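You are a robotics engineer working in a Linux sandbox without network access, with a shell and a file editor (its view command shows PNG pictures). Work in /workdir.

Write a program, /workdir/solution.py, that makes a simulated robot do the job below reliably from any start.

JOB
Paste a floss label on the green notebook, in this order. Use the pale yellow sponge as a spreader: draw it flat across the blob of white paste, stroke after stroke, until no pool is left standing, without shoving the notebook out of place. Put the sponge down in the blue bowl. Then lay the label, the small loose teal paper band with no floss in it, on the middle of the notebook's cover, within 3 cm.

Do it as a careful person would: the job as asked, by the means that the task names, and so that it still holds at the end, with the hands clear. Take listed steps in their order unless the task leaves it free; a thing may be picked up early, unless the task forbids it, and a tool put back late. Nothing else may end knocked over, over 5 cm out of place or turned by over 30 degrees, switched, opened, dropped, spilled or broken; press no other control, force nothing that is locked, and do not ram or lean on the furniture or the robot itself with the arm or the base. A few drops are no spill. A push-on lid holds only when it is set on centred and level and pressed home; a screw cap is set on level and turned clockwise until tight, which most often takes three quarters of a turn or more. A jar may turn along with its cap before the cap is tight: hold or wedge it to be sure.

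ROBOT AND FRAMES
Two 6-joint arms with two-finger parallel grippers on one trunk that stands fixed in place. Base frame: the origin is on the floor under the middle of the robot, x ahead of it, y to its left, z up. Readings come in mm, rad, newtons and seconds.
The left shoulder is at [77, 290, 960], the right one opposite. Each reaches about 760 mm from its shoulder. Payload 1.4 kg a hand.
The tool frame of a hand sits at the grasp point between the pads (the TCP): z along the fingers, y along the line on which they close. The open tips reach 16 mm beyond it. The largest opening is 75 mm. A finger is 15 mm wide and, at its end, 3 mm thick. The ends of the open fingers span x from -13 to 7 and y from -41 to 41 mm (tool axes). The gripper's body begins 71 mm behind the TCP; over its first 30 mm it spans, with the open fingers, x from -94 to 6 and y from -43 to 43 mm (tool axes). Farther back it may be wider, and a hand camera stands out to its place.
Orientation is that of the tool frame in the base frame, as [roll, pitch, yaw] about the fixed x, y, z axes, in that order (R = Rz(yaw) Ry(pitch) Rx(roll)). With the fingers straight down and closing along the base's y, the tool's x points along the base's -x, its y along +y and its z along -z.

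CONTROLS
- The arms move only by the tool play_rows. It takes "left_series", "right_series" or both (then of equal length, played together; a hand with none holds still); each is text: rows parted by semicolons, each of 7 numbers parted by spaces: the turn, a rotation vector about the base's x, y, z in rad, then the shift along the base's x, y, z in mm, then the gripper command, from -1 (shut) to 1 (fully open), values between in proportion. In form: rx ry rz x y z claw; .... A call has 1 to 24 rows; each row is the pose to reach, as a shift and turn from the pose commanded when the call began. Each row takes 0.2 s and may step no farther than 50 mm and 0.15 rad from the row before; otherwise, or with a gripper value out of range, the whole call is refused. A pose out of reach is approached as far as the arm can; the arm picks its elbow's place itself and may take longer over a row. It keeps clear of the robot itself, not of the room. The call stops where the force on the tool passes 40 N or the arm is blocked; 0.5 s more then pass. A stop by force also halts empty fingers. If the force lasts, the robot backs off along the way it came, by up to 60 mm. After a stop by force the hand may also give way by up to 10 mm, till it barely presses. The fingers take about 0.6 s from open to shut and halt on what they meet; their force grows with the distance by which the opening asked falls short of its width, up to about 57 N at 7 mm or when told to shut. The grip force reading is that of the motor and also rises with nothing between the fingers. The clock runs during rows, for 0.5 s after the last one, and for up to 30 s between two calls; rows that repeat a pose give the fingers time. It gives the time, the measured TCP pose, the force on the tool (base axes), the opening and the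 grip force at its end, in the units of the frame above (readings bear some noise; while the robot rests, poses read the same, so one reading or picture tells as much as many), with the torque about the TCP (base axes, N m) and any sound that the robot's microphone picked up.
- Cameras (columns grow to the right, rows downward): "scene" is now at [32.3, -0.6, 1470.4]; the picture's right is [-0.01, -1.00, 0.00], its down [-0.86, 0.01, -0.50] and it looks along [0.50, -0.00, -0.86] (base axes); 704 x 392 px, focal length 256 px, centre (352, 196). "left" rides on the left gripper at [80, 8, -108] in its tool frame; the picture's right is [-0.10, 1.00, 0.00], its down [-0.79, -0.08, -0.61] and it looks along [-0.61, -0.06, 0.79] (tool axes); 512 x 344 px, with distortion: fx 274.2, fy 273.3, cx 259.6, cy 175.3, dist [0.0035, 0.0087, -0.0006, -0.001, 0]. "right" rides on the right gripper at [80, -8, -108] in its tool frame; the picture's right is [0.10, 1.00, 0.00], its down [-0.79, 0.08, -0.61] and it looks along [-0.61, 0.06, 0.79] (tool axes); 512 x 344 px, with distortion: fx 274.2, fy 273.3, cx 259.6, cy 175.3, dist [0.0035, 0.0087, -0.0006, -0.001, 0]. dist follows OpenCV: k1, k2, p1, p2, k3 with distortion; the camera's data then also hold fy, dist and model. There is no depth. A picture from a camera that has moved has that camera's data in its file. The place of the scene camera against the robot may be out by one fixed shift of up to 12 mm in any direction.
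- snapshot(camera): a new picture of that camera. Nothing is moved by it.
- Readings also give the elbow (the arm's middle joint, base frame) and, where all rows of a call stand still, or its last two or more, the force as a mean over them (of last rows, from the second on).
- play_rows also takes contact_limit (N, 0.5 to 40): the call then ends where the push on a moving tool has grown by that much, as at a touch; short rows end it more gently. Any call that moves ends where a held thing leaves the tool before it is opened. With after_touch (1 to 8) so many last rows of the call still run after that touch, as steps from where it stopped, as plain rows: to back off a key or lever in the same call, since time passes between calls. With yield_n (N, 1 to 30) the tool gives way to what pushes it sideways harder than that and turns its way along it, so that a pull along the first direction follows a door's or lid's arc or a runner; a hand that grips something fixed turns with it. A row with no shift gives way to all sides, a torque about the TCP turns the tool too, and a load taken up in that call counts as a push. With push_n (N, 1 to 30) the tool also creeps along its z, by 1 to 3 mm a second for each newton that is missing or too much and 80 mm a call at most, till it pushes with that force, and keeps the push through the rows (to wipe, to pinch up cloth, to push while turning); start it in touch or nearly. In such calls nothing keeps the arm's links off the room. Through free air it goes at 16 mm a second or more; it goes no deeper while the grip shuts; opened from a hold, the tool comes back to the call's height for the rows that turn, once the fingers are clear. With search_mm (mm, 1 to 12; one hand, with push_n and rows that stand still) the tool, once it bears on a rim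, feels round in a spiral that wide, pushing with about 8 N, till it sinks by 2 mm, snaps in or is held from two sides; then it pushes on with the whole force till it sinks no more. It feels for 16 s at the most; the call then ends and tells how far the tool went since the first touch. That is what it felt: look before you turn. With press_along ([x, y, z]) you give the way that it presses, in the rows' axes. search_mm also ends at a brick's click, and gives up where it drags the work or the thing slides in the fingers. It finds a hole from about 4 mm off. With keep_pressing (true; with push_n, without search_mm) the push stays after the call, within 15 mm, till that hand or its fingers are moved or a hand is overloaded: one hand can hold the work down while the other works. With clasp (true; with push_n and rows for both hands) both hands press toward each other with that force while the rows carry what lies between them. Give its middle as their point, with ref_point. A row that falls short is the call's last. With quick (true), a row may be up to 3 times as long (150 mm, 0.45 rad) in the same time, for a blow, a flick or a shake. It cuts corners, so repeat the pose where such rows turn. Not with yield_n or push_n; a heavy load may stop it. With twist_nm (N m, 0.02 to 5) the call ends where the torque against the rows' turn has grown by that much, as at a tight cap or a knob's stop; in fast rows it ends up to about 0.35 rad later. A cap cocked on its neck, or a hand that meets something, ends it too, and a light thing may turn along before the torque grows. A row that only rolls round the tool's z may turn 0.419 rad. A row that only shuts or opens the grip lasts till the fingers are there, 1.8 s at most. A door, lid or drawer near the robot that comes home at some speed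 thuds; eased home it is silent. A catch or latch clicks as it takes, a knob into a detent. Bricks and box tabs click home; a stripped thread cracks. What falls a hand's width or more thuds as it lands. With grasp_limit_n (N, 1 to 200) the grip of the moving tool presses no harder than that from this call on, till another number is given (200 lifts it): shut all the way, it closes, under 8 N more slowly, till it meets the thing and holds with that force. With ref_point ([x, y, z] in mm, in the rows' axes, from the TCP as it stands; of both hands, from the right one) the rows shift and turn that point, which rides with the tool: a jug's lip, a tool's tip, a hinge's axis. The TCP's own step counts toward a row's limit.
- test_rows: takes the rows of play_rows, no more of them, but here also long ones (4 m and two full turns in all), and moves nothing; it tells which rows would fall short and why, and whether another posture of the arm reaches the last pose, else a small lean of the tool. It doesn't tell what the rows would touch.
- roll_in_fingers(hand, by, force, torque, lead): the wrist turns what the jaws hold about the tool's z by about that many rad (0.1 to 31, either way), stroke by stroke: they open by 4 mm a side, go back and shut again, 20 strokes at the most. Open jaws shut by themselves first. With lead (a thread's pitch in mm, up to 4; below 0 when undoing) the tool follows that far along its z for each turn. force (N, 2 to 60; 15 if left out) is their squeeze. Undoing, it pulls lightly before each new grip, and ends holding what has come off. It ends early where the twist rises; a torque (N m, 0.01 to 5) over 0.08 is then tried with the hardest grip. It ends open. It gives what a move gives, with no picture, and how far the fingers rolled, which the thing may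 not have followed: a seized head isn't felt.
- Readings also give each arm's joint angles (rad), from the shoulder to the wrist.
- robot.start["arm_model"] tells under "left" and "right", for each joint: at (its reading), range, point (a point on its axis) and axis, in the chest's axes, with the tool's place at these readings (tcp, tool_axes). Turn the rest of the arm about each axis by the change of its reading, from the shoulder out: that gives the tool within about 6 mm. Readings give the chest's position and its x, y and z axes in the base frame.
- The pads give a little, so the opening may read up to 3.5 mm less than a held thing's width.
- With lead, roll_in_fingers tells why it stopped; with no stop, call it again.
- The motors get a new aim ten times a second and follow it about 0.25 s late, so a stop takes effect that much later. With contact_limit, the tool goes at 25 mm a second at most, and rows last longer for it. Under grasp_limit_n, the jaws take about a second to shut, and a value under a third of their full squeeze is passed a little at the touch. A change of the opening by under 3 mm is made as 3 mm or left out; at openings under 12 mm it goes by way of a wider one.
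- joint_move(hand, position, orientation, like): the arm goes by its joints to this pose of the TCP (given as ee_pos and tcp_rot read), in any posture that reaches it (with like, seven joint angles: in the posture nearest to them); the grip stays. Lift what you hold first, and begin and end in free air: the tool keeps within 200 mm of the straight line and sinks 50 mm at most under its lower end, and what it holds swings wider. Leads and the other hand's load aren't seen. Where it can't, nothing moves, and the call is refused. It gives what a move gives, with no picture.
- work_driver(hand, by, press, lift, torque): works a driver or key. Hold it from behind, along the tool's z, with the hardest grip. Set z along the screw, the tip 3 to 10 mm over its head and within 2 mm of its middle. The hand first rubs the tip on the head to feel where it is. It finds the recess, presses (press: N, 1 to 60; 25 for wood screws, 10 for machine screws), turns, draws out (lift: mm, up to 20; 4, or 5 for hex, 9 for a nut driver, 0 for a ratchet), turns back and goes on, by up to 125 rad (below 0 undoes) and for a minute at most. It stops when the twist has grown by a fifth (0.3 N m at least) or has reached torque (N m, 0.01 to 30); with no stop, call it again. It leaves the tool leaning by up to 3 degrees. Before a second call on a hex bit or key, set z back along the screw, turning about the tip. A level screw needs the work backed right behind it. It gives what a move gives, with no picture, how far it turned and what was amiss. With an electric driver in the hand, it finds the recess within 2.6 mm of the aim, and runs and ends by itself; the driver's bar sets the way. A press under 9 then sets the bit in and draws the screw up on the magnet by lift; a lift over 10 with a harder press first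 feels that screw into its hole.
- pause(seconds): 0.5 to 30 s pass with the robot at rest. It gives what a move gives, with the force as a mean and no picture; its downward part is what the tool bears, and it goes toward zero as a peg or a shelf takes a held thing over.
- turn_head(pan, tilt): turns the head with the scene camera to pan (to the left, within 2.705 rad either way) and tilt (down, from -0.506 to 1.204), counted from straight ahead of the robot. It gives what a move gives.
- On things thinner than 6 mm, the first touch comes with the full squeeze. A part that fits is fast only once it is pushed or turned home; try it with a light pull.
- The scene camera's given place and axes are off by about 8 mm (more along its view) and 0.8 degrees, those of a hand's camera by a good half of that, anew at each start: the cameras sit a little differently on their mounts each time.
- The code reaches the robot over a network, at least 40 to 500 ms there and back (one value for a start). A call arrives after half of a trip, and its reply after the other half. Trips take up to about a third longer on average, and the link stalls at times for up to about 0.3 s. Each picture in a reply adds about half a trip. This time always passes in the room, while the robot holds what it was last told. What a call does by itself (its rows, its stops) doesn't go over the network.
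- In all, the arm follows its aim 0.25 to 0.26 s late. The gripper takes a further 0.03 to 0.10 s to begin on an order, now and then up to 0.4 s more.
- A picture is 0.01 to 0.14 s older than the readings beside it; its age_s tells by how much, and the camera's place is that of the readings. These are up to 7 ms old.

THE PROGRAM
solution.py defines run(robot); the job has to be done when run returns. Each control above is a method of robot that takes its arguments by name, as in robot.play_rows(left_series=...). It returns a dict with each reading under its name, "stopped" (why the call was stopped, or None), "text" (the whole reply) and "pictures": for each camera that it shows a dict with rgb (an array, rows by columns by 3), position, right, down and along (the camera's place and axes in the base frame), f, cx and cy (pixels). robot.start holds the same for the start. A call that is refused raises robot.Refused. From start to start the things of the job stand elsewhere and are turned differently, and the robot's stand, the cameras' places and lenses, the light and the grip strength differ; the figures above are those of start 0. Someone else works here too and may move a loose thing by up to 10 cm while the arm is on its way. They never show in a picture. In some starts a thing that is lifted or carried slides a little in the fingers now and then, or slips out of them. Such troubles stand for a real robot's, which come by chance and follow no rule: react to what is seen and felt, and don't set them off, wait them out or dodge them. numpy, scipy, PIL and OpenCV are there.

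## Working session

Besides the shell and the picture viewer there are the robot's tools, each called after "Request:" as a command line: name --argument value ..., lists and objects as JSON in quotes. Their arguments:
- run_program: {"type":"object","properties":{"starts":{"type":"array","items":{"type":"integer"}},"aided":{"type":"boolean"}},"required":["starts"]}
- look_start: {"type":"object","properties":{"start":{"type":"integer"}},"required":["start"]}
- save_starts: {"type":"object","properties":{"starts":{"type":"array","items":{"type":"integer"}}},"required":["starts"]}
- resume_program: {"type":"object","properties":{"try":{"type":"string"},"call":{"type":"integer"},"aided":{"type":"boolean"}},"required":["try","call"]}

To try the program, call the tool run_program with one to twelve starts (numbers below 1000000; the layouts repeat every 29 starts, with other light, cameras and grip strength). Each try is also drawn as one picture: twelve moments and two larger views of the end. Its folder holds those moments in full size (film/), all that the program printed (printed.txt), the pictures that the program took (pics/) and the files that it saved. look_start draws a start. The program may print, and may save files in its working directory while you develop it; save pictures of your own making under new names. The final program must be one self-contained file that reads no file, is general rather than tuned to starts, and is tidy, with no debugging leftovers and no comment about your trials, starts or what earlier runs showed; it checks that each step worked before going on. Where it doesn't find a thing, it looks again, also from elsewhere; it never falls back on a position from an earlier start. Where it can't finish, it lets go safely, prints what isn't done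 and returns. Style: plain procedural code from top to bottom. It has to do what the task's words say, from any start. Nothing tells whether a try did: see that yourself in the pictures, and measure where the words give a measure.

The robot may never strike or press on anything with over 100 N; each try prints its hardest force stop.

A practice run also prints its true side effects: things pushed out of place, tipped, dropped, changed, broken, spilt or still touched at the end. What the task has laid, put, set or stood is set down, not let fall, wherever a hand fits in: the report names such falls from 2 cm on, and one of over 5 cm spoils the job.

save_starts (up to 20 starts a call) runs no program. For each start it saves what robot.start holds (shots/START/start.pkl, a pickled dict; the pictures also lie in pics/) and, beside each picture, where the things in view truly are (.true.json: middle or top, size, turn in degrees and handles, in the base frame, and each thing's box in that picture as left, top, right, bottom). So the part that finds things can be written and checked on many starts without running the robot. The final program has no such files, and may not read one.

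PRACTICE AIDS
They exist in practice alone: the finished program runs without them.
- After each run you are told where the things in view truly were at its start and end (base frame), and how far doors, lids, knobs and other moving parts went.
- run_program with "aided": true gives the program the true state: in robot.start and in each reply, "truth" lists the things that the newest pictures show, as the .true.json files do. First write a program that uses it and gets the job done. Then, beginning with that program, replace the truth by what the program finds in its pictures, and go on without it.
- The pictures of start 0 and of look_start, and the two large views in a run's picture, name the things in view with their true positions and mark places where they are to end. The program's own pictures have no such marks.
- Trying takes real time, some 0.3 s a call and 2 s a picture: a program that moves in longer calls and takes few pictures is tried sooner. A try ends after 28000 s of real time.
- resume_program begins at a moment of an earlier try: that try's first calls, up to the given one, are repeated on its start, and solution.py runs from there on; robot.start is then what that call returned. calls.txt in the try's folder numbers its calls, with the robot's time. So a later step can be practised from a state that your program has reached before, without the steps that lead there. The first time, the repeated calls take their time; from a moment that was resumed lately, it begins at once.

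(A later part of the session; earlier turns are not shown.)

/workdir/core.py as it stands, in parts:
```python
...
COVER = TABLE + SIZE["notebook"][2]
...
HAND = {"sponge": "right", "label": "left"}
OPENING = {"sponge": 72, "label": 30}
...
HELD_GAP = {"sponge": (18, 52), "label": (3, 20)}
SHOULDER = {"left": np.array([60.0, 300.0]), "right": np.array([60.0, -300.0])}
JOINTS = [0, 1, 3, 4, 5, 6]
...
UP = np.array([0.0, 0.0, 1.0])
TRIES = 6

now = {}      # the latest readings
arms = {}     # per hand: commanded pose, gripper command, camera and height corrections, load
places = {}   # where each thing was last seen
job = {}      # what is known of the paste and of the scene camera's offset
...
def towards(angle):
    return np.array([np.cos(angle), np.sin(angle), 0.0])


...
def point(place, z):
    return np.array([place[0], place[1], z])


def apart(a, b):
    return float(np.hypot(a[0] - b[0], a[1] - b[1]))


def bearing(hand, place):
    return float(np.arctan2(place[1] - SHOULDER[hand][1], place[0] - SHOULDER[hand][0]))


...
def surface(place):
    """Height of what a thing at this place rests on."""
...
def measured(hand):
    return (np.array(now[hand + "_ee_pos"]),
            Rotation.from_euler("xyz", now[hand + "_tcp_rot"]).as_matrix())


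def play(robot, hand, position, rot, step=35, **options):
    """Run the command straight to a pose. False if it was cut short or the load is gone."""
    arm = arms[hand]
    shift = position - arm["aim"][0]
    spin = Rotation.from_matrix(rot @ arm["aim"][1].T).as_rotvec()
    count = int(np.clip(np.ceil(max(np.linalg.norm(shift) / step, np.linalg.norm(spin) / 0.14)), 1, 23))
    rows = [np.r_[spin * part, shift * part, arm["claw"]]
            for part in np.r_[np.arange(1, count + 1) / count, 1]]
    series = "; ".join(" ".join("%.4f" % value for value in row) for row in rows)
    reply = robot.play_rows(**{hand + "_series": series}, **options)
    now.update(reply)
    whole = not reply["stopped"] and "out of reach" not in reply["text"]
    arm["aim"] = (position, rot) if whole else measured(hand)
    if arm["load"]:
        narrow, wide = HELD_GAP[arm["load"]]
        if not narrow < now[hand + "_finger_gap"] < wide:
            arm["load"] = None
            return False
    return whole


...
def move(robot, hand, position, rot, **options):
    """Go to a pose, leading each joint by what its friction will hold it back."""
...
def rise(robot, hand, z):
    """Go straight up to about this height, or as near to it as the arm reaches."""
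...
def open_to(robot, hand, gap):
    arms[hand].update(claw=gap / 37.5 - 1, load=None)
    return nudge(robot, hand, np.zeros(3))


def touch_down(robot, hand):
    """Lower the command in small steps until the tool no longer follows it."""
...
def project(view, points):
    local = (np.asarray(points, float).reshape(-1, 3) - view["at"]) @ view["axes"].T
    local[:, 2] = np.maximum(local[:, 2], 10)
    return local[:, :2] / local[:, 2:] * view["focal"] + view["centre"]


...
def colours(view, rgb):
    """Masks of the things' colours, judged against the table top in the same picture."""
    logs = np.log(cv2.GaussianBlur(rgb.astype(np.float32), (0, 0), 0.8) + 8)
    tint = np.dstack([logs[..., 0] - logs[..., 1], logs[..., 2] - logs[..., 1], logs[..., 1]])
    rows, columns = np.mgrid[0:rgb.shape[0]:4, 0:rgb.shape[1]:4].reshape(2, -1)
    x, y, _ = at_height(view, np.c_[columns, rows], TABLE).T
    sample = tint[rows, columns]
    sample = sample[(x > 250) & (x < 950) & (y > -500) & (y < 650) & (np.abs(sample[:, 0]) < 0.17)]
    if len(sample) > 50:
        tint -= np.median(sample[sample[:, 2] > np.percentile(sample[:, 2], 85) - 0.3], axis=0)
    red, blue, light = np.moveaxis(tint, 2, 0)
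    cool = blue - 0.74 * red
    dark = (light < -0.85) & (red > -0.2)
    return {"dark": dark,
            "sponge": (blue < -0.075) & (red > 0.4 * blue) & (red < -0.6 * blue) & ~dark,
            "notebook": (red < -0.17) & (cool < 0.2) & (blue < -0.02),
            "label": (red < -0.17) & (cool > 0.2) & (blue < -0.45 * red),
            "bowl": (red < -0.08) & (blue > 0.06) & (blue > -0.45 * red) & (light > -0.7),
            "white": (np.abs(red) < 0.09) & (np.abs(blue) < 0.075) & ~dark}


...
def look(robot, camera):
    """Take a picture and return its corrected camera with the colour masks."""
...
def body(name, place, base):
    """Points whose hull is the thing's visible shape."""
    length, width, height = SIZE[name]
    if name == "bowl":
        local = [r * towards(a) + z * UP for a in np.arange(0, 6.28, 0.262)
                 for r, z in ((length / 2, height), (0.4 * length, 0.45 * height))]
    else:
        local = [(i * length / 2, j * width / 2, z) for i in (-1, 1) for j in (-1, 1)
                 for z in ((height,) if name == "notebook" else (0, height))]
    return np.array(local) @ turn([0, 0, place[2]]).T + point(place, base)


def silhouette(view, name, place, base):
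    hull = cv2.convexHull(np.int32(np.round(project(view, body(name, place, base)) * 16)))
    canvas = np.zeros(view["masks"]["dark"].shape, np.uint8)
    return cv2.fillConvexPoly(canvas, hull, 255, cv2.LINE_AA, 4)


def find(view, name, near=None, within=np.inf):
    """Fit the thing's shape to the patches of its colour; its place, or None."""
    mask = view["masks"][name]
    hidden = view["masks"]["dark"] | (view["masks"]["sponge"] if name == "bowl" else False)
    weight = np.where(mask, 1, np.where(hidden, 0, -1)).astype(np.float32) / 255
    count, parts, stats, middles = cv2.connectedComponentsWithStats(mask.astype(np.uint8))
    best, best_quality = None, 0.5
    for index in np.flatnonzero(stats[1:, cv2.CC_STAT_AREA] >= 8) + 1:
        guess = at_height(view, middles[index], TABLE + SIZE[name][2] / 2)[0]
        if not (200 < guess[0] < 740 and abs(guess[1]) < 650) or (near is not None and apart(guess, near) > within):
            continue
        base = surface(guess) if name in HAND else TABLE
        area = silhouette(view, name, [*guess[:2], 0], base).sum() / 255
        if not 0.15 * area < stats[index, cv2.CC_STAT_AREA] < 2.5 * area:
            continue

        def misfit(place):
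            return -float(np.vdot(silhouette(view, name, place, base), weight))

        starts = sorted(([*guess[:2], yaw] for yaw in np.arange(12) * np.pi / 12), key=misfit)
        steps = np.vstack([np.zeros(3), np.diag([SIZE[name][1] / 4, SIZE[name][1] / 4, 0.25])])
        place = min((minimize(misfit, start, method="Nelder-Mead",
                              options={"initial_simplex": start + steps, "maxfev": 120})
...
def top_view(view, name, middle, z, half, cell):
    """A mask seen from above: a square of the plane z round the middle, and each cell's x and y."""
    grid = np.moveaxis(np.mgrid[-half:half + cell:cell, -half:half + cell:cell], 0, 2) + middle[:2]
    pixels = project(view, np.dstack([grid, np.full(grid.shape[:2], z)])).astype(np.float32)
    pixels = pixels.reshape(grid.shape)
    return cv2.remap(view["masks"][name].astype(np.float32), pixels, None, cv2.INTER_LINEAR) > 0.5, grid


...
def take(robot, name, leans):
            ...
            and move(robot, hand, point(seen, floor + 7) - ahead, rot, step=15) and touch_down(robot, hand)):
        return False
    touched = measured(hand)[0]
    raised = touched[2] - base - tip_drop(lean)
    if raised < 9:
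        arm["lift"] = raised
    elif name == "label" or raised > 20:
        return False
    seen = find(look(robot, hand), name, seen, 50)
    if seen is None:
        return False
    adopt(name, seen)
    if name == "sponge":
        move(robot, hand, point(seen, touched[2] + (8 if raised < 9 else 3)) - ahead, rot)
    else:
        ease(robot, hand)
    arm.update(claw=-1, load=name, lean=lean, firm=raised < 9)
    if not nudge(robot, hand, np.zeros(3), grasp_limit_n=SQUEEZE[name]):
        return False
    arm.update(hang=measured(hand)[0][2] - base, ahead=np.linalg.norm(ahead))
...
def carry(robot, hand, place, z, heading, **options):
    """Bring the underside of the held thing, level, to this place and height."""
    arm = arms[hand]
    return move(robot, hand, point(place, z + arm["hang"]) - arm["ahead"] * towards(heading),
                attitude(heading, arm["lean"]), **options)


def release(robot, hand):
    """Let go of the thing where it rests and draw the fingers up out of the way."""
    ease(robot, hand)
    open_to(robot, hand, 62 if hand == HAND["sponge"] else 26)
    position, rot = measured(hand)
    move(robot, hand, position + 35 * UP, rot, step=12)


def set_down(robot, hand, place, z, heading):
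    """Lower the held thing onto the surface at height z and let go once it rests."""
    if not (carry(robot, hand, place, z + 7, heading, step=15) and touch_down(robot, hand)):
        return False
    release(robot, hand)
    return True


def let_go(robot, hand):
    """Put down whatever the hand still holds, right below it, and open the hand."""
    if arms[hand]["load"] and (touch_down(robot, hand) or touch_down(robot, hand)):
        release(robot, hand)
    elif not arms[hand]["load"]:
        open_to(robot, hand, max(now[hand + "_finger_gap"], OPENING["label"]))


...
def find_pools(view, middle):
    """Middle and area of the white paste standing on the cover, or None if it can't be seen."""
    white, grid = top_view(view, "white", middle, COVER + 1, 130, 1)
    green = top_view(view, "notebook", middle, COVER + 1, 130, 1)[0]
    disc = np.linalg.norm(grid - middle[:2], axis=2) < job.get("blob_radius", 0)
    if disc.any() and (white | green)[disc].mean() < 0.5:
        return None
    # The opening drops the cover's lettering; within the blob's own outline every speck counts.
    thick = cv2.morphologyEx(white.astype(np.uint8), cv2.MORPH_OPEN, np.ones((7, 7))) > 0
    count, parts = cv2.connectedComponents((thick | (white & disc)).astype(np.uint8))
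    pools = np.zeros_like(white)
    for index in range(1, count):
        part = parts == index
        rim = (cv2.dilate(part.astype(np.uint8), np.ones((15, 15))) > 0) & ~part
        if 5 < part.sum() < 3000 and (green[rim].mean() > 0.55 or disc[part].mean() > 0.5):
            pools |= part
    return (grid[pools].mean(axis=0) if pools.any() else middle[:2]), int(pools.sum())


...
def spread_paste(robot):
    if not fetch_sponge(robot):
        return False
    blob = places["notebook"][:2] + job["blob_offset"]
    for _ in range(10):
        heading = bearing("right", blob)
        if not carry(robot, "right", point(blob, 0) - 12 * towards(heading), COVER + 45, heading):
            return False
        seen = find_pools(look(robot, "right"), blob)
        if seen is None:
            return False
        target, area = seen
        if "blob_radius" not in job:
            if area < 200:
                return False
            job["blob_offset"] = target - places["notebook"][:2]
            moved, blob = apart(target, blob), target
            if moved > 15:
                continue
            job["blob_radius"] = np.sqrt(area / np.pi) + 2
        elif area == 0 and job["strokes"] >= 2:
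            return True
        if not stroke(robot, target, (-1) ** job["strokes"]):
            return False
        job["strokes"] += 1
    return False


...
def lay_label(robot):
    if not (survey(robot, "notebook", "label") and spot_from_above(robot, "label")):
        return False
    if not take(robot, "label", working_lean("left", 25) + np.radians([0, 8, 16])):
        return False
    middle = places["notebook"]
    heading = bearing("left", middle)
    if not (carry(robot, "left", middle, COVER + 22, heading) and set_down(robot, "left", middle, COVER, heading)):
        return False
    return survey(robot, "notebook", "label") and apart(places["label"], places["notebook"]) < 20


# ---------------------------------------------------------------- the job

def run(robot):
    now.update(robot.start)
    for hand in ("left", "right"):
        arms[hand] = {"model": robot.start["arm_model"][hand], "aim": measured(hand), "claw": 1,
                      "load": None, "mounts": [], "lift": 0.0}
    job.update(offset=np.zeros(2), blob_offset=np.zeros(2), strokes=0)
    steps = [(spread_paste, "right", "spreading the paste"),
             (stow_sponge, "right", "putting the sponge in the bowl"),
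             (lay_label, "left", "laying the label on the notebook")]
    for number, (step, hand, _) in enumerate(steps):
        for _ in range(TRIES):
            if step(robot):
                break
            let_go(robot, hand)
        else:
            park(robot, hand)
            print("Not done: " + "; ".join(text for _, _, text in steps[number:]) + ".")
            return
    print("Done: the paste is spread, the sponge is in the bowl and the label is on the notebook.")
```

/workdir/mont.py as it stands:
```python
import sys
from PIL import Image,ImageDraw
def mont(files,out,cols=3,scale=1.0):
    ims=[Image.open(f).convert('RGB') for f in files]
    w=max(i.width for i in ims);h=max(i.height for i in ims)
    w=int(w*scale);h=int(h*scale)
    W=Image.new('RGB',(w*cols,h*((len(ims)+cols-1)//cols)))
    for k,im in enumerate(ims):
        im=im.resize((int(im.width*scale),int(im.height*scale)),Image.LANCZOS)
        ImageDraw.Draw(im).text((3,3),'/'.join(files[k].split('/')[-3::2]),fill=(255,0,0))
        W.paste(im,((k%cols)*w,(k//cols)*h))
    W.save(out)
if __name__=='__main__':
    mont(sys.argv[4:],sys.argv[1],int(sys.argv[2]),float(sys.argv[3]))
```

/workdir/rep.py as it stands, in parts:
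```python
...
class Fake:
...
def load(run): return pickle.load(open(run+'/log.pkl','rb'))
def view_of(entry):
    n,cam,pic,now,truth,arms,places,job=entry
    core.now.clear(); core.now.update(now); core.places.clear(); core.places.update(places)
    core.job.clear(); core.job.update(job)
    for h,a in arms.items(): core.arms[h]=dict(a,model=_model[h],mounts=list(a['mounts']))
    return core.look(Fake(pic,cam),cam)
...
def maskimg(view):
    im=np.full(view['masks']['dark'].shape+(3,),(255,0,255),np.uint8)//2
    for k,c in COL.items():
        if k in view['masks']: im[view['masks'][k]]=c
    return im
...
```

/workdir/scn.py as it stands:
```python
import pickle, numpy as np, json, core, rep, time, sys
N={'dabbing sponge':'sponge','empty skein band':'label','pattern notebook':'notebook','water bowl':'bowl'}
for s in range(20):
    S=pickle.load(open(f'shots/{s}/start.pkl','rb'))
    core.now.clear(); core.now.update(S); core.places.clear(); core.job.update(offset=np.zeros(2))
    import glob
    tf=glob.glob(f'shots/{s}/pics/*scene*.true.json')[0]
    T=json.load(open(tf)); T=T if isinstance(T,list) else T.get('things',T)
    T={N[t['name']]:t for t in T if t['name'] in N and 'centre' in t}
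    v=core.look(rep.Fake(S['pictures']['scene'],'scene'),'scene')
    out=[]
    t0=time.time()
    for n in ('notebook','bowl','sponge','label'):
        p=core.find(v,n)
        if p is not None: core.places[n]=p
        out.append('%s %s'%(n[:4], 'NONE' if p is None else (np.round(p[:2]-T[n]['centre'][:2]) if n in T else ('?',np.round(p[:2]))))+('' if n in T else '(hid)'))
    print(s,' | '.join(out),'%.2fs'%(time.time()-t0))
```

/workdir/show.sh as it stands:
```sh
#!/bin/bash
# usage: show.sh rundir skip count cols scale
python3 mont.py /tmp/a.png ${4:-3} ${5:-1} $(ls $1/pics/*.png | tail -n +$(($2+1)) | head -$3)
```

View /tmp/a.png

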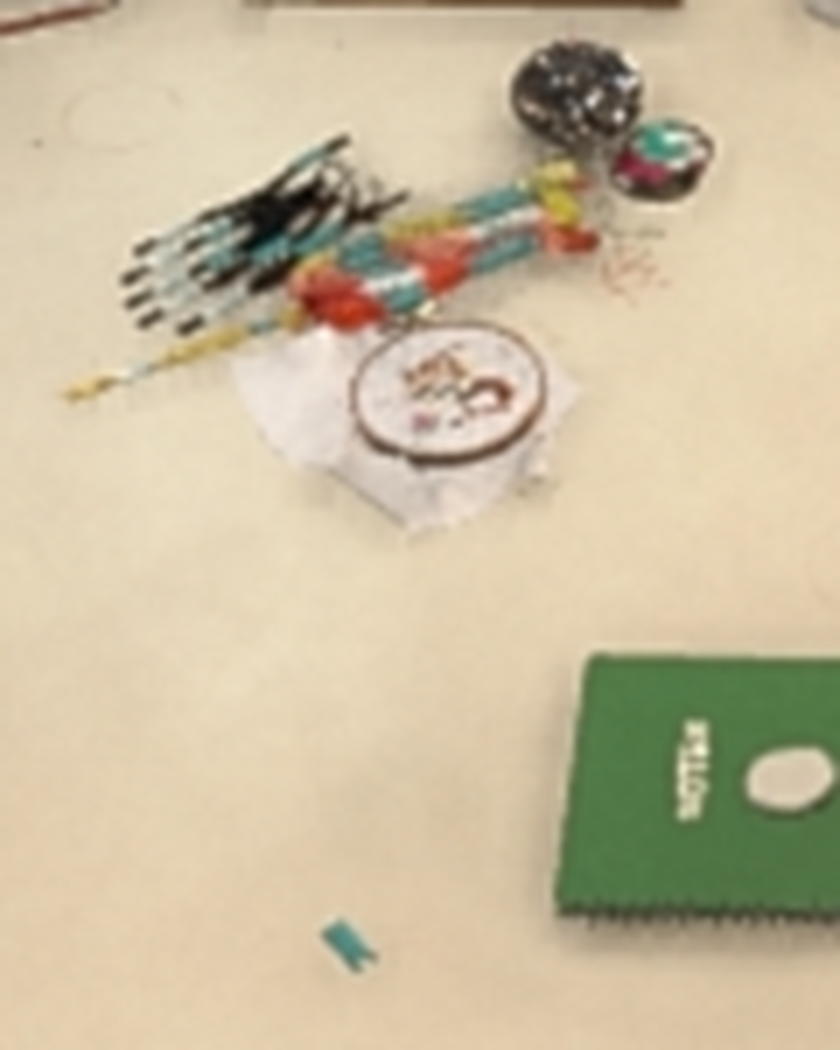

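```bash
cd /workdir; cp core.py core_v1.py; python3 - <<'EOF'
s=open('core.py').read()
def rep(a,b,n=1):
    global s
    assert s.count(a)>=1,a
    s=s.replace(a,b)
rep('''            "white": (np.abs(red) < 0.09) & (np.abs(blue) < 0.075) & ~dark}''',
'''            "cover": red < -0.13,
            "white": (red > -0.1) & (red < 0.12) & (blue > -0.075) & ~dark}''')
rep('''    hull = cv2.convexHull(np.int32(np.round(project(view, body(name, place, base)) * 16)))
''','''    pixels = project(view, body(name, place, base))
    spokes = pixels - pixels.mean(axis=0)
    pixels -= 0.9 * spokes / np.linalg.norm(spokes, axis=1, keepdims=True)   # the drawn edge's own width
    hull = cv2.convexHull(np.int32(np.round(pixels * 16)))
''')
rep('''def find(view, name, near=None, within=np.inf):
    """Fit the thing's shape to the patches of its colour; its place, or None."""
    mask = view["masks"][name]
    hidden = view["masks"]["dark"] | (view["masks"]["sponge"] if name == "bowl" else False)
''','''def lies_free(view, place, base):
    """True if bare table or cover shows all round this place, as it doesn't round a band on floss."""
    ring = [point(place, base) + r * towards(a) for r in (22, 28, 34) for a in np.arange(0, 6.28, 0.2)]
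    pixels = project(view, ring).astype(np.float32)[None]
    bare, dark = (cv2.remap(mask.astype(np.uint8), pixels, None, cv2.INTER_NEAREST, borderValue=1)
                  for mask in (view["masks"]["white"] | view["masks"]["cover"], view["masks"]["dark"]))
    return bare.mean() > 0.55 and (bare | dark).mean() > 0.85


def find(view, name, near=None, within=np.inf):
    """Fit the thing's shape to the patches of its colour; its place, or None."""
    mask = view["masks"][name]
    hidden = np.any([view["masks"][other] for other in HIDDEN_BY[name]], axis=0) & ~mask
''')
rep('''        if not (200 < guess[0] < 740 and abs(guess[1]) < 650) or (near is not None and apart(guess, near) > within):
            continue
''','''        if guess[0] < 200 or apart(guess, SHOULDER[HAND.get(name, "right")]) > 760:
            continue
        if near is not None and apart(guess, near) > within:
            continue
''')
rep('''            continue

        def misfit(place):''','''            continue
        if name == "label" and not lies_free(view, guess, base):
            continue

        def misfit(place):''')
rep('''SHOULDER = {''','''HIDDEN_BY = {"notebook": ("dark", "sponge", "cover"), "bowl": ("dark", "sponge"),
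             "sponge": ("dark",), "label": ("dark",)}
SHOULDER = {''')
rep('''    green = top_view(view, "notebook", middle, COVER + 1, 130, 1)[0]''','''    green = top_view(view, "cover", middle, COVER + 1, 130, 1)[0]''')
rep('''        elif area == 0 and job["strokes"] >= 2:
            return True
''','''        job["clear_looks"] = 0 if area else job["clear_looks"] + 1
        if job["clear_looks"] > FINISHING_STROKES:
            return True
''')
rep('''TRIES = 6
''','''TRIES = 6
FINISHING_STROKES = 2
''')
rep("strokes=0)","strokes=0, clear_looks=0)")
rep('''    if arms[hand]["load"] and (touch_down(robot, hand) or touch_down(robot, hand)):
        release(robot, hand)
    elif not arms[hand]["load"]:
        open_to(robot, hand, max(now[hand + "_finger_gap"], OPENING["label"]))
''','''    arm = arms[hand]
    position, rot = measured(hand)
    if arm["load"]:
        z = surface(position) + arm["hang"]
        if position[2] > z + 10:
            move(robot, hand, point(position, z + 7), rot, step=15)
        touch_down(robot, hand)
    release(robot, hand)
''')
rep('''    seen = find(look(robot, hand), name, seen, 50)
    if seen is None:
        return False
''','''    place, seen = seen, find(look(robot, hand), name, seen, 50)
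    if seen is None or apart(seen, place) > 14:
        return False
''')
rep('''    middle = places["notebook"]
    heading = bearing("left", middle)
    if not (carry(robot, "left", middle, COVER + 22, heading) and set_down(robot, "left", middle, COVER, heading)):
        return False
''','''    middle = places["notebook"]
    heading = bearing("left", middle)
    if not (rise(robot, "left", COVER + 30 + arms["left"]["hang"])
            and carry(robot, "left", point(middle, 0) - 40 * towards(heading), COVER + 30, heading)):
        return False
    middle = find(look(robot, "left"), "notebook", middle, 170)
    if middle is None:
        return False
    heading = bearing("left", middle)
    if not (carry(robot, "left", middle, COVER + 20, heading) and set_down(robot, "left", middle, COVER, heading)):
        return False
    look(robot, "left")
''')
open('core.py','w').write(s)
EOF
python3 scn.py; cat core.py dev.py > solution.py
```

```text
0 note [ 5. 15.] | bowl [-1. 14.] | spon [ 4. 14.] | labe NONE(hid) 0.21s
1 note [-3. -7.] | bowl [-1.  6.] | spon [0. 2.] | labe NONE 0.23s
2 note [27. 13.] | bowl [26.  3.] | spon [23.  9.] | labe [26. 25.] 0.23s
3 note [ 4. -8.] | bowl [  5. -23.] | spon [  5. -11.] | labe [15. -0.] 0.25s
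4 note [16. -2.] | bowl [ 10. -12.] | spon [ 9. -4.] | labe [22.  0.] 0.31s
5 note [  7. -13.] | bowl [ 12. -25.] | spon [ 10. -18.] | labe [ 9. -8.] 0.26s
6 note [ -8. -10.] | bowl [-12. -11.] | spon [-10. -10.] | labe [-6. -8.] 0.25s
7 note [20. 19.] | bowl [24.  5.] | spon [21. 14.] | labe [20. 26.] 0.25s
8 note [29.  8.] | bowl [ 13. -14.] | spon [23.  0.] | labe [33. 32.] 0.25s
9 note [3. 4.] | bowl [17.  2.] | spon [6. 1.] | labe [-4.  2.] 0.25s
10 note [-4. 21.] | bowl [-7. 18.] | spon [-7. 19.] | labe NONE 0.26s
11 note [13. 10.] | bowl [ 9. 14.] | spon [12. 11.] | labe [14. 11.] 0.25s
12 note [-12.  -5.] | bowl [-16.  -4.] | spon [-13.  -6.] | labe NONE 0.24s
13 note [ 2. -2.] | bowl [  2. -10.] | spon [ 1. -5.] | labe [-1.  2.] 0.24s
14 note [ 10. -15.] | bowl [ 12. -25.] | spon [  7. -18.] | labe NONE 0.20s
15 note [-13.  -5.] | bowl [-15.  -3.] | spon [-14.  -4.] | labe [-3. -0.] 0.24s
16 note [4. 2.] | bowl [ 5. -1.] | spon [3. 0.] | labe [1. 6.] 0.24s
17 note [ 13. -12.] | bowl [ 13. -29.] | spon [  5. -11.] | labe [10. -2.] 0.24s
18 note [ -1. -15.] | bowl [  3. -24.] | spon [ -1. -17.] | labe [ -2. -12.] 0.24s
19 note [14. -7.] | bowl [15. -9.] | spon [15. -9.] | labe NONE 0.21s
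```

```bash
cd /workdir; cat > scn2.py <<'EOF'
import pickle, numpy as np, json, core, rep, sys, glob
from PIL import Image
N={'dabbing sponge':'sponge','empty skein band':'label','pattern notebook':'notebook','water bowl':'bowl'}
rows=[]
for s in map(int,sys.argv[1:]):
    S=pickle.load(open(f'shots/{s}/start.pkl','rb'))
    core.now.clear(); core.now.update(S); core.places.clear(); core.job.update(offset=np.zeros(2))
    T=json.load(open(glob.glob(f'shots/{s}/pics/*scene*.true.json')[0])); T=T if isinstance(T,list) else T.get('things',T)
    T={N[t['name']]:t for t in T if t['name'] in N and 'centre' in t}
    v=core.look(rep.Fake(S['pictures']['scene'],'scene'),'scene')
    u,w=np.round(core.project(v,T['label']['centre'])[0]).astype(int)
    a=np.pad(np.array(S['pictures']['scene']['rgb'],np.uint8),((20,20),(20,20),(0,0)))[w:w+40,u:u+40]; b=np.pad(rep.maskimg(v),((20,20),(20,20),(0,0)))[w:w+40,u:u+40]
    rows.append(np.vstack([a,b]))
    print(s,core.silhouette(v,'label',np.r_[T['label']['centre'][:2],0],760).sum()/255, v['masks']['label'][max(0,w-20):w+20,max(0,u-20):u+20].sum())
im=np.hstack(rows); Image.fromarray(im).resize((im.shape[1]*8,im.shape[0]*8),Image.NEAREST).save('/tmp/a.png')
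EOF
python3 scn2.py 1 10 12 14 19 9
```

```text
1 48.26274509803922 21
10 39.93333333333333 0
12 51.2 27
14 46.74901960784314 0
19 37.266666666666666 0
9 32.61176470588235 14
```

View /tmp/a.png

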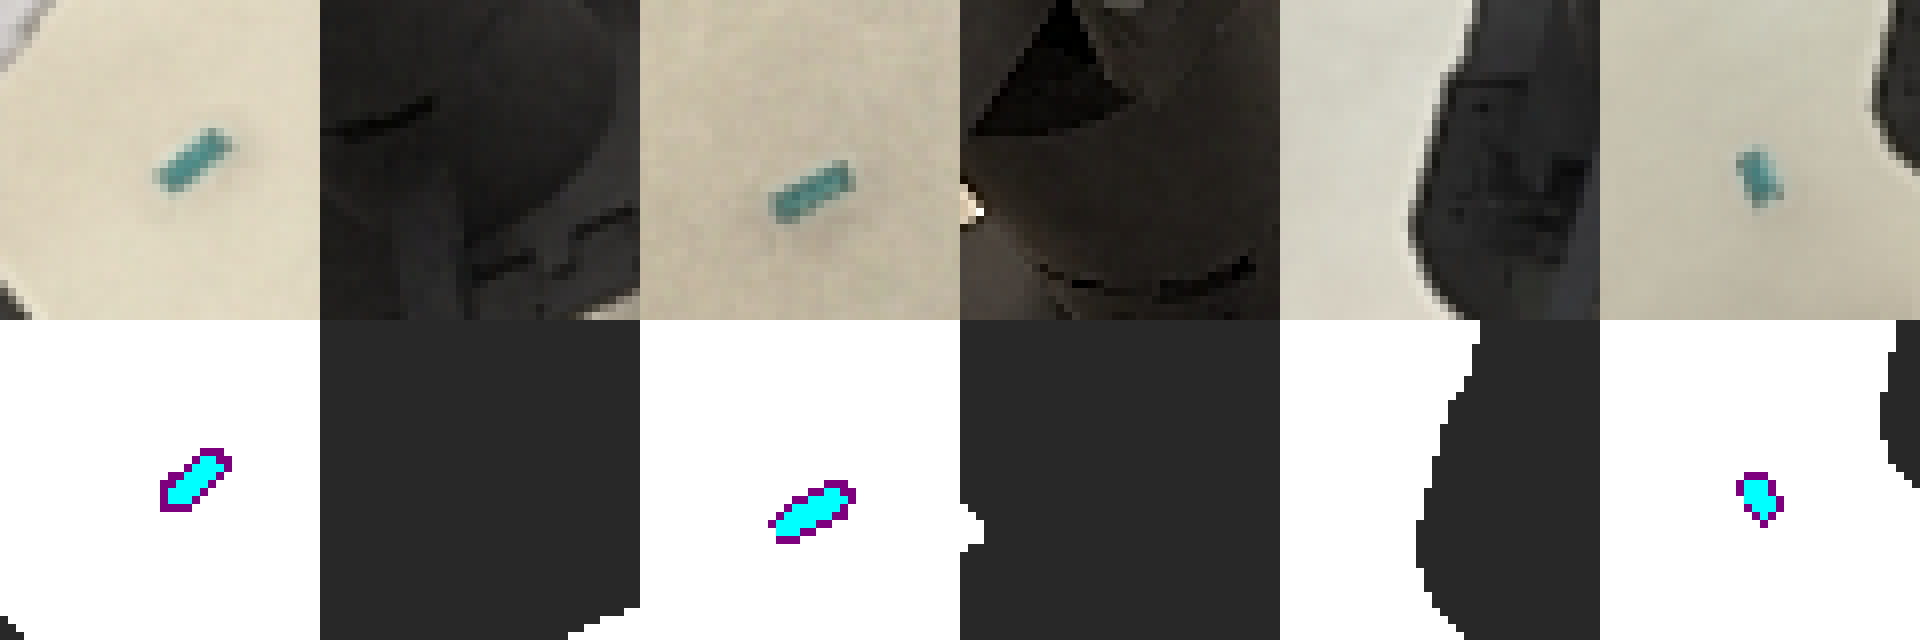

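```bash
cd /workdir; python3 - <<'EOF'
s=open('core.py').read()
def rep(a,b,n=1):
    global s
    assert s.count(a)>=1,a
    s=s.replace(a,b)
rep('''    else:
        local = [(i * length / 2, j''','''    elif name == "label":
        local = [(i * length / 2, np.cos(a) * width / 2, (1 + np.sin(a)) * height / 2)
                 for i in (-1, 1) for a in np.arange(0, 6.28, 0.786)]
    else:
        local = [(i * length / 2, j''')
rep('''best, best_quality = None, 0.5''','''best, best_quality = None, 0.3 if name == "label" else 0.5''')
open('core.py','w').write(s)
EOF
python3 scn.py | cut -d'|' -f4 | tr '\n' ' '; cat core.py dev.py > solution.py
```

```text
 labe NONE(hid) 0.20s  labe [  1. -11.] 0.26s  labe [26. 25.] 0.25s  labe [14. -0.] 0.25s  labe [21. -0.] 0.25s  labe [10. -8.] 0.25s  labe [-5. -8.] 0.32s  labe [20. 26.] 0.25s  labe [33. 32.] 0.25s  labe [-6. -0.] 0.24s  labe NONE 0.20s  labe [14. 11.] 0.25s  labe [-12.  -4.] 0.24s  labe [-1.  3.] 0.25s  labe NONE 0.30s  labe [-8. -3.] 0.29s  labe [2. 5.] 0.25s  labe [10. -2.] 0.24s  labe [ -4. -12.] 0.25s  labe NONE 0.20s 
```

Request:
run_program --starts '[0]' --aided true

```text
start 0: the program ran to its end; ended at 331 s after 227 calls; force stops 0; side effects: none; picture: runs/010_start0/film.png
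truly, at the start (base frame, mm): dabbing sponge middle [485.0, -141.0, 774.0]; water bowl top [563.0, -369.0, 765.0], turned 86.0 degrees; pattern notebook middle [540.0, 50.0, 766.0], turned 0.0 degrees; water bowl middle [563.0, -369.0, 788.0], turned 86.0 degrees
truly, at the end (base frame, mm): dabbing sponge middle [467.0, -355.0, 774.0]; water bowl top [584.0, -372.0, 765.0], turned 86.0 degrees; empty skein band middle [451.0, 246.0, 763.0], turned 25.0 degrees; pattern notebook middle [540.0, 50.0, 766.0], turned 0.0 degrees
truly, parts that move: winder chuck turns from 0 (shut) to 360 (open) degrees: 0 at the start, 0 to 0 on the way, 0 at the end; winder crank turns from 0 (shut) to 360 (open) degrees: 0 at the start, 0 to 0 on the way, 0 at the end
1, 775.8] F[-1.9, -0.3, 7.2] gap 70.6/0.1  
    #207 play t300 [452.3, -356.3, 775.2] F[-3.2, -0.2, 10.1] gap 70.6/0.0  
touch_down right -> True 
  #208 snap32 right
find sponge [456 -355 3.03] 50 -> [455 -353 -0.12]  err [-3.87 1.46] z774
    #209 play t302 [450.3, -352.5, 780.0] F[2.8, -0.8, -2.1] gap 70.6/0.1  
      move right [453 -352 783] [R] -> True  err [-2.80 -0.20 -3.20]
    #210 play t306 [450.4, -350.4, 781.3] F[0.4, -0.4, -0.3] gap 37.4/3.5  
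    #211 play t308 [449.1, -349.8, 814.7] F[-0.6, -0.8, -2.8] gap 37.4/4.0  
      move right [450 -350 816] [R] -> True  err [-1.30 0.60 -1.60]
take sponge (0.61) -> True  lift -1.9 mounts ([4.84 5.49 7], [3.27 6.39 9], [4.00 5.62 8], [3.95 5.33 6.51], [3.75 5.77 7], [-0.05 5.21 8], [3.85 5.62 7], [4.21 5.69 6.93], [3.81 5.83 7]) offset [-3.66 -15]
fetch_sponge -> True 
    #212 play t309 [449.8, -350.7, 859.1] F[-0.6, 0.8, -2.2] gap 37.4/3.8  
      move right [449 -350 857] [R] -> True  err [0.70 -0.90 1.80]
    #213 play t310 [456.8, -354.9, 856.6] F[-3.6, 0.5, 1.5] gap 37.4/4.1  
      move right [456 -354 857] [R] -> True  err [0.90 -0.60 -0.70]
  #214 snap33 right
find bowl [567 -370 2.95] 170 -> None 
stow_sponge -> False 
    #215 play t313 [454.3, -354.2, 785.5] F[1.1, 0.0, 1.5] gap 37.4/4.0  
      move right [457 -355 788] [R] -> True  err [-2.50 0.70 -2.80]
    #216 play t315 [454.4, -354.3, 783.3] F[0.2, 1.1, 2.6] gap 37.4/4.0  
    #217 play t316 [455.5, -354.3, 781.5] F[0.1, 0.2, 2.4] gap 37.4/4.1  
    #218 play t317 [456.8, -354.4, 779.2] F[-0.1, 1.1, 3.5] gap 37.4/4.1  
    #219 play t318 [457.7, -354.8, 777.7] F[-1.0, 0.2, 4.3] gap 37.4/4.1  
    #220 play t320 [458.4, -354.7, 776.2] F[-1.4, 0.7, 5.9] gap 37.4/4.4  
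    #221 play t321 [458.9, -355.0, 775.4] F[-2.0, 0.5, 7.7] gap 37.4/4.3  
    #222 play t322 [458.9, -355.0, 775.2] F[-3.7, 1.6, 10.5] gap 37.4/4.1  
touch_down right -> True 
    #223 play t324 [459.3, -354.8, 775.9] F[-0.1, 0.9, 1.9] gap 37.4/4.3  
    #224 play t325 [459.9, -353.6, 776.5] F[1.1, 0.7, 1.9] gap 62.4/0.1  
    #225 play t327 [460.5, -353.2, 812.6] F[0.5, 0.0, -3.0] gap 62.4/0.0  
      move right [460 -354 812] [R] -> True  err [0.60 0.40 1.10]
let_go right -> None 
    #226 play t329 [460.8, -352.7, 900.5] F[-0.9, 0.6, -1.7] gap 62.4/0.0  
      move right [460 -353 900] [R] -> True  err [0.30 0.50 0.50]
    #227 join t331 [132.1, -558.8, 955.1] F[0.9, 1.4, -2.7] gap 62.4/0.1  
Not done: putting the sponge in the bowl; laying the label on the notebook.
```

```bash
cd /workdir; grep -v "^    #\|^      move" runs/010_start0/printed.txt | cut -c1-170 | head -70; ./show.sh runs/010_start0 7 9 3 1
```

```text
  #4 snap0 scene
find notebook -> [545 67 1.56]  err [5.29 17] z766
find bowl -> [562 -354 0.46] 
find sponge -> [486 -126 0.34]  err [1.50 15] z774
find label -> [460 267 0.78]  err [9 21] z763
survey notebook bowl sponge -> True 
  #7 snap1 right
find sponge [486 -126 0.34] 170 -> [484 -145 0.30]  err [-1.31 -4.48] z774
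spot_from_above sponge -> True 
choose_grasp right [484 -145 0.30] (0.61) -> (0.30, 0.61) 
  #9 snap2 right
find sponge [484 -145 0.30] 130 -> [484 -143 0.30]  err [-0.93 -1.66] z774
touch_down right -> True 
  #16 snap3 right
find sponge [484 -143 0.30] 50 -> [480 -140 0.29]  err [-5.28 0.70] z774
take sponge (0.61) -> True  lift -0.1 mounts ([4.84 5.49 7], [3.27 6.39 9]) offset [-6.78 -14]
fetch_sponge -> True 
  #21 snap4 right
find_pools [539 53] -> ([543 56], 1243) 
touch_down right -> True 
stroke [543 56] 1 -> True 
  #31 snap5 right
find_pools [543 56] -> ([543 56], 0) 
touch_down right -> True 
stroke [543 56] -1 -> True 
  #40 snap6 right
find_pools [543 56] -> ([543 56], 0) 
touch_down right -> True 
stroke [543 56] 1 -> True 
  #50 snap7 right
find_pools [543 56] -> ([543 56], 0) 
spread_paste -> True 
fetch_sponge -> True 
  #53 snap8 right
find bowl [555 -368 0.46] 170 -> None 
stow_sponge -> False 
touch_down right -> True 
let_go right -> None 
  #67 snap9 scene
find notebook -> [539 53 1.56]  err [-1.26 2.98] z766
find bowl -> [557 -368 2.74] 
find sponge -> [450 -353 0.00]  err [-6.38 1.08] z774
find label -> [454 254 0.77]  err [2.82 8] z763
survey notebook bowl sponge -> True 
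  #70 snap10 right
find sponge [450 -353 0.00] 170 -> [451 -359 3.01]  err [-5.50 -4.73] z774
spot_from_above sponge -> True 
choose_grasp right [451 -359 3.01] (0.61) -> (-0.14, 0.61) 
  #72 snap11 right
find sponge [451 -359 3.01] 130 -> [451 -356 3.01]  err [-4.77 -1.72] z774
touch_down right -> True 
  #79 snap12 right
find sponge [451 -356 3.01] 50 -> [451 -353 -0.14]  err [-5.27 0.78] z774
take sponge (0.61) -> True  lift -1.5 mounts ([4.84 5.49 7], [3.27 6.39 9], [4.00 5.62 8], [3.95 5.33 6.51]) offset [-5.67 -14]
fetch_sponge -> True 
  #85 snap13 right
find bowl [558 -368 2.74] 170 -> None 
stow_sponge -> False 
touch_down right -> True 
let_go right -> None 
  #99 snap14 scene
find notebook -> [540 53 1.57]  err [-0.10 2.65] z766
find bowl -> [558 -368 1.94] 
find sponge -> [450 -355 0.00]  err [-5.22 0.46] z774
find label -> [455 253 0.77]  err [3.92 7] z763
survey notebook bowl sponge -> True 
  #102 snap15 right
find sponge [450 -355 0.00] 170 -> [450 -358 -0.09]  err [-4.52 -2.55] z774
spot_from_above sponge -> True 
choose_grasp right [450 -358 -0.09] (0.61) -> (-0.09, 0.61) 
```

View /tmp/a.png

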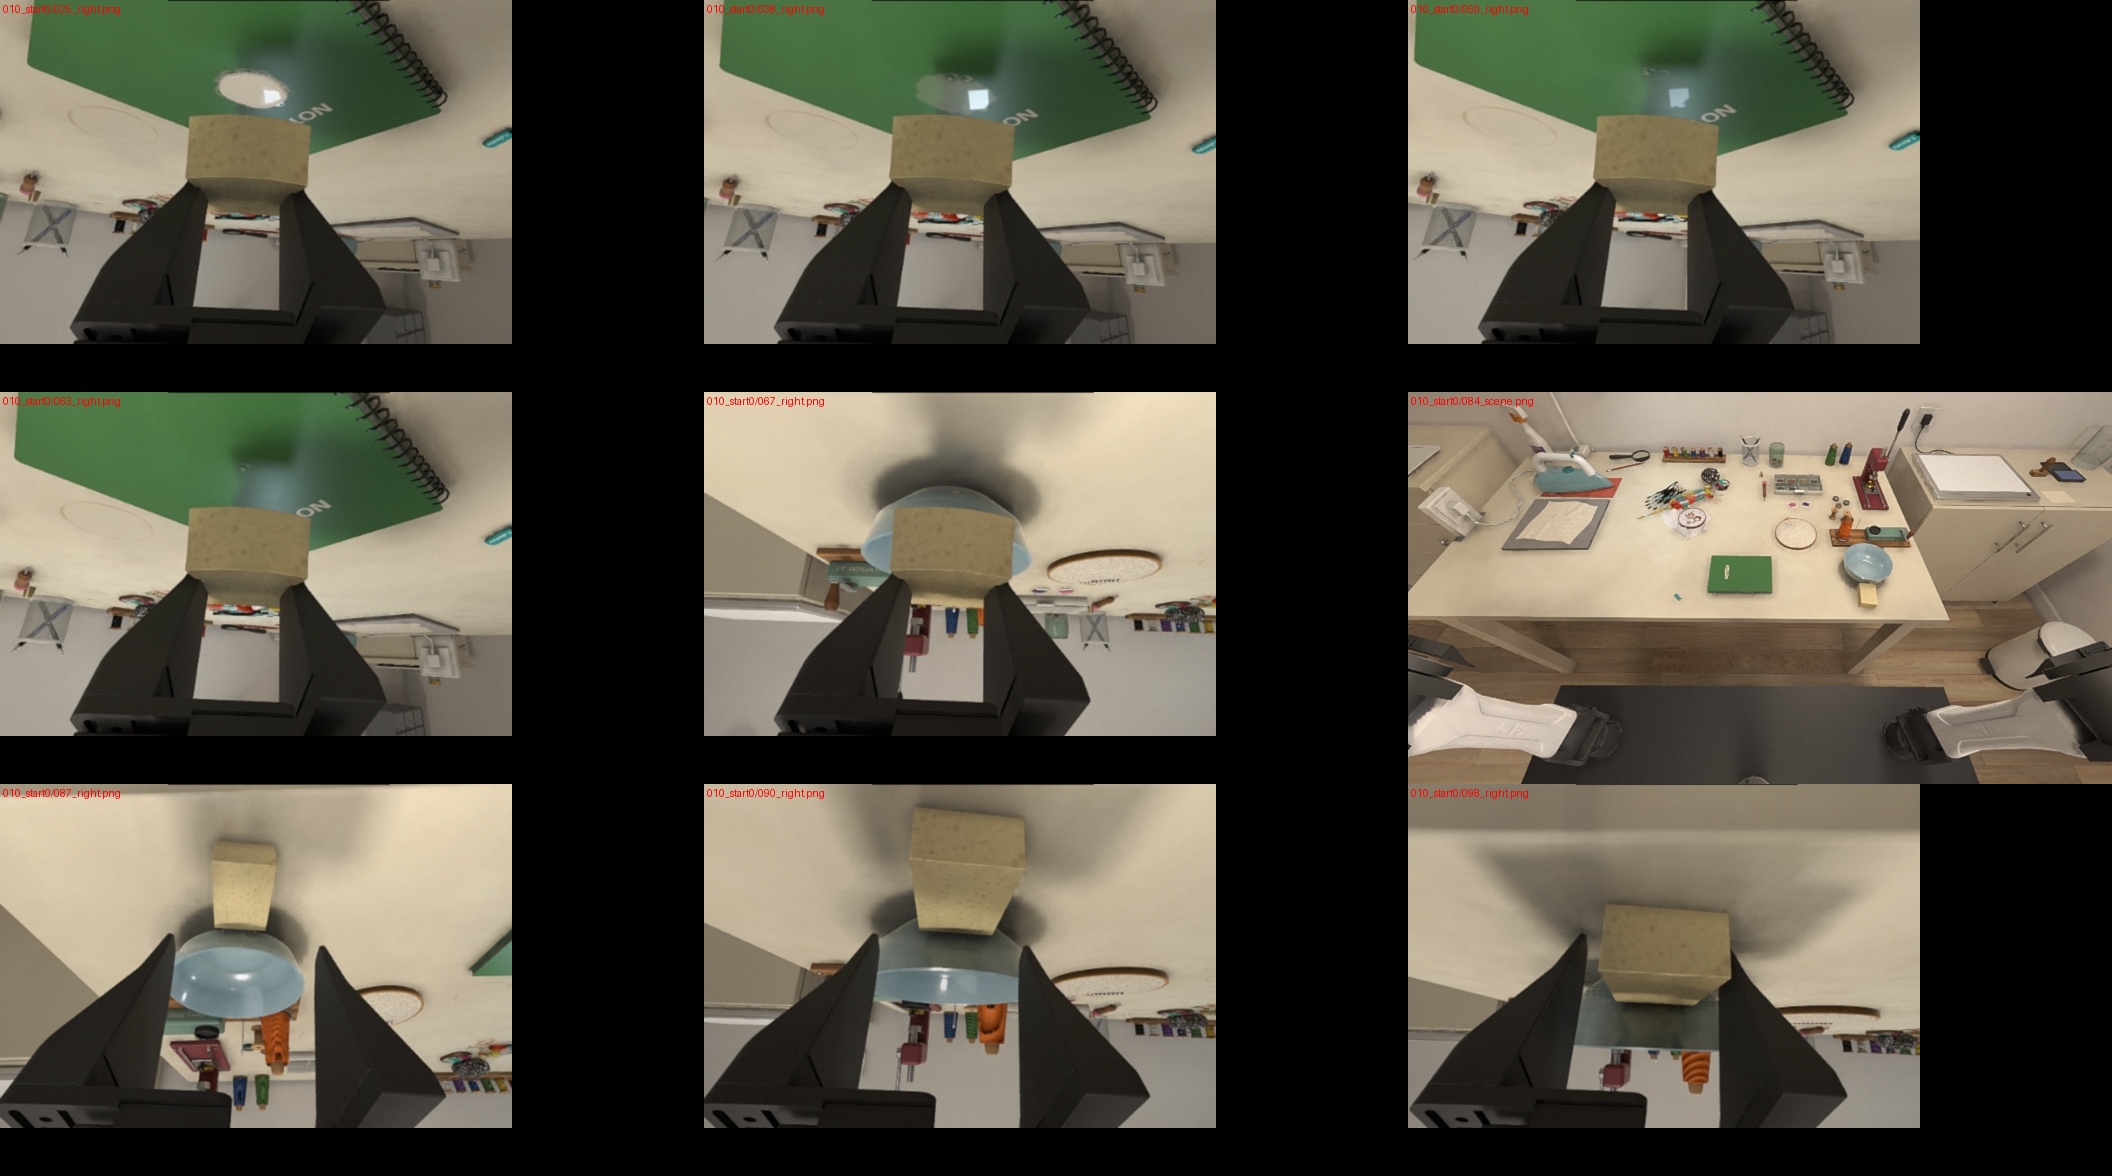

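```bash
cd /workdir; cat > rf.py <<'EOF'
import rep, core, numpy as np, sys
L=rep.load(sys.argv[1]); name=sys.argv[2]
for i in map(int,sys.argv[3:]):
    v=rep.view_of(L[i]); p=core.find(v,name); t=L[i][4].get(name)
    print(i,L[i][1],None if p is None else np.round(p,2), t and t['centre'])
EOF
python3 rf.py runs/010_start0 notebook 1 2 4 5 6 7; python3 rf.py runs/010_start0 bowl 8 10 11;  python3 rep.py runs/010_start0 5 8 10; sed -n '/#21 snap4/,/#50 snap7/p' runs/010_start0/printed.txt | cut -c1-120
```

```text
1 right [539.74  37.67   1.56] [540.0, 50.0, 766.0]
2 right [536.02  31.5    1.56] [540.0, 50.0, 766.0]
4 right [544.47  55.2    1.57] [540.0, 50.0, 766.0]
5 right [546.11  53.78   1.56] [540.0, 50.0, 766.0]
6 right [545.74  54.13   1.57] [540.0, 50.0, 766.0]
7 right [546.37  53.1    1.57] [540.0, 50.0, 766.0]
8 right None [563.0, -369.0, 788.0]
10 right [ 561.04 -374.51    2.78] [565.0, -369.0, 788.0]
11 right [ 590.58 -391.46    0.92] [565.0, -369.0, 788.0]
  #21 snap4 right
find_pools [539 53] -> ([543 56], 1243) 
    #22 play t32 [570.1, 14.7, 822.0] F[-7.4, -4.5, -0.1] gap 37.6/3.8  
      move right [570 16 820] [R] -> True  err [0.50 -1.70 1.60]
    #23 play t33 [568.9, 16.0, 800.2] F[-0.6, -0.5, 1.7] gap 37.6/3.7  
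      move right [570 16 801] [R] -> True  err [-0.70 -0.40 -1.20]
    #24 play t35 [569.0, 16.1, 797.7] F[-1.8, -1.4, 1.9] gap 37.6/4.3  
    #25 play t36 [569.8, 16.4, 796.8] F[-1.0, -1.4, 2.1] gap 37.6/3.9  
    #26 play t37 [570.4, 16.9, 796.0] F[0.4, 1.1, 2.7] gap 37.6/3.5  
    #27 play t38 [570.9, 17.1, 795.7] F[-0.3, -0.3, 4.2] gap 37.6/4.1  
touch_down right -> True 
    #28 play t43 [520.0, 96.7, 796.6] F[-3.9, -7.4, 2.9] gap 37.6/3.6  
    #29 play t44 [520.8, 94.5, 818.4] F[4.4, 3.6, -0.7] gap 37.6/4.1  
      move right [520 97 820] [R] -> True  err [0.80 -2.20 -2.00]
stroke [543 56] 1 -> True 
    #30 play t46 [531.5, 45.0, 834.9] F[6.0, 3.9, -0.4] gap 37.6/4.1  
      move right [531 48 840] [R] -> True  err [0.10 -2.90 -5.50]
  #31 snap5 right
find_pools [543 56] -> ([543 56], 0) 
    #32 play t48 [512.9, 95.0, 821.0] F[-6.4, -5.2, 1.1] gap 37.6/3.8  
      move right [513 94 820] [R] -> True  err [0.30 1.40 0.60]
    #33 play t50 [512.1, 92.6, 800.5] F[1.5, 1.7, 1.6] gap 37.6/3.9  
      move right [513 94 801] [R] -> True  err [-0.50 -1.00 -0.90]
    #34 play t51 [512.0, 93.2, 799.0] F[-2.4, -1.7, 1.9] gap 37.6/3.9  
    #35 play t52 [512.9, 94.4, 798.5] F[0.1, -0.1, 3.1] gap 37.6/4.2  
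    #36 play t54 [513.3, 94.6, 797.5] F[-1.5, -2.2, 3.6] gap 37.6/4.2  
touch_down right -> True 
    #37 play t58 [574.1, 18.1, 795.7] F[-6.2, -2.9, 1.2] gap 37.6/4.3  
    #38 play t59 [572.3, 18.2, 817.2] F[-5.2, -3.4, -1.5] gap 37.6/3.6  
      move right [574 18 820] [R] -> True  err [-1.80 0.10 -3.20]
stroke [543 56] -1 -> True 
    #39 play t61 [529.6, 48.9, 837.4] F[6.5, 5.0, -0.4] gap 37.6/3.2  
      move right [531 48 840] [R] -> True  err [-1.80 1.00 -3.00]
  #40 snap6 right
find_pools [543 56] -> ([543 56], 0) 
    #41 play t63 [570.9, 13.7, 819.2] F[-9.4, -4.5, -0.1] gap 37.6/3.8  
      move right [570 16 820] [R] -> True  err [1.30 -2.70 -1.20]
    #42 play t64 [568.7, 15.9, 800.1] F[2.9, 1.3, 1.4] gap 37.6/3.8  
      move right [570 16 801] [R] -> True  err [-0.90 -0.50 -1.30]
    #43 play t66 [569.3, 16.0, 798.0] F[0.2, 0.4, 1.7] gap 37.6/3.4  
    #44 play t67 [569.7, 16.4, 796.7] F[-0.4, -0.5, 2.0] gap 37.6/4.4  
    #45 play t68 [570.2, 16.6, 796.3] F[0.5, -0.3, 3.2] gap 37.6/3.5  
    #46 play t70 [570.5, 17.5, 795.6] F[-1.5, -0.1, 4.0] gap 37.6/4.8  
touch_down right -> True 
    #47 play t74 [518.1, 99.1, 796.7] F[-4.2, -7.2, 2.9] gap 37.6/3.6  
    #48 play t75 [516.7, 94.5, 811.3] F[1.1, 1.3, -3.2] gap 37.6/3.7  
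      move right [518 99 820] [R] -> True  err [-1.40 -4.60 -9]
stroke [543 56] 1 -> True 
    #49 play t77 [530.2, 45.7, 835.7] F[1.5, 1.6, 0.3] gap 37.6/4.1  
      move right [531 48 840] [R] -> True  err [-1.20 -2.20 -4.70]
  #50 snap7 right
```

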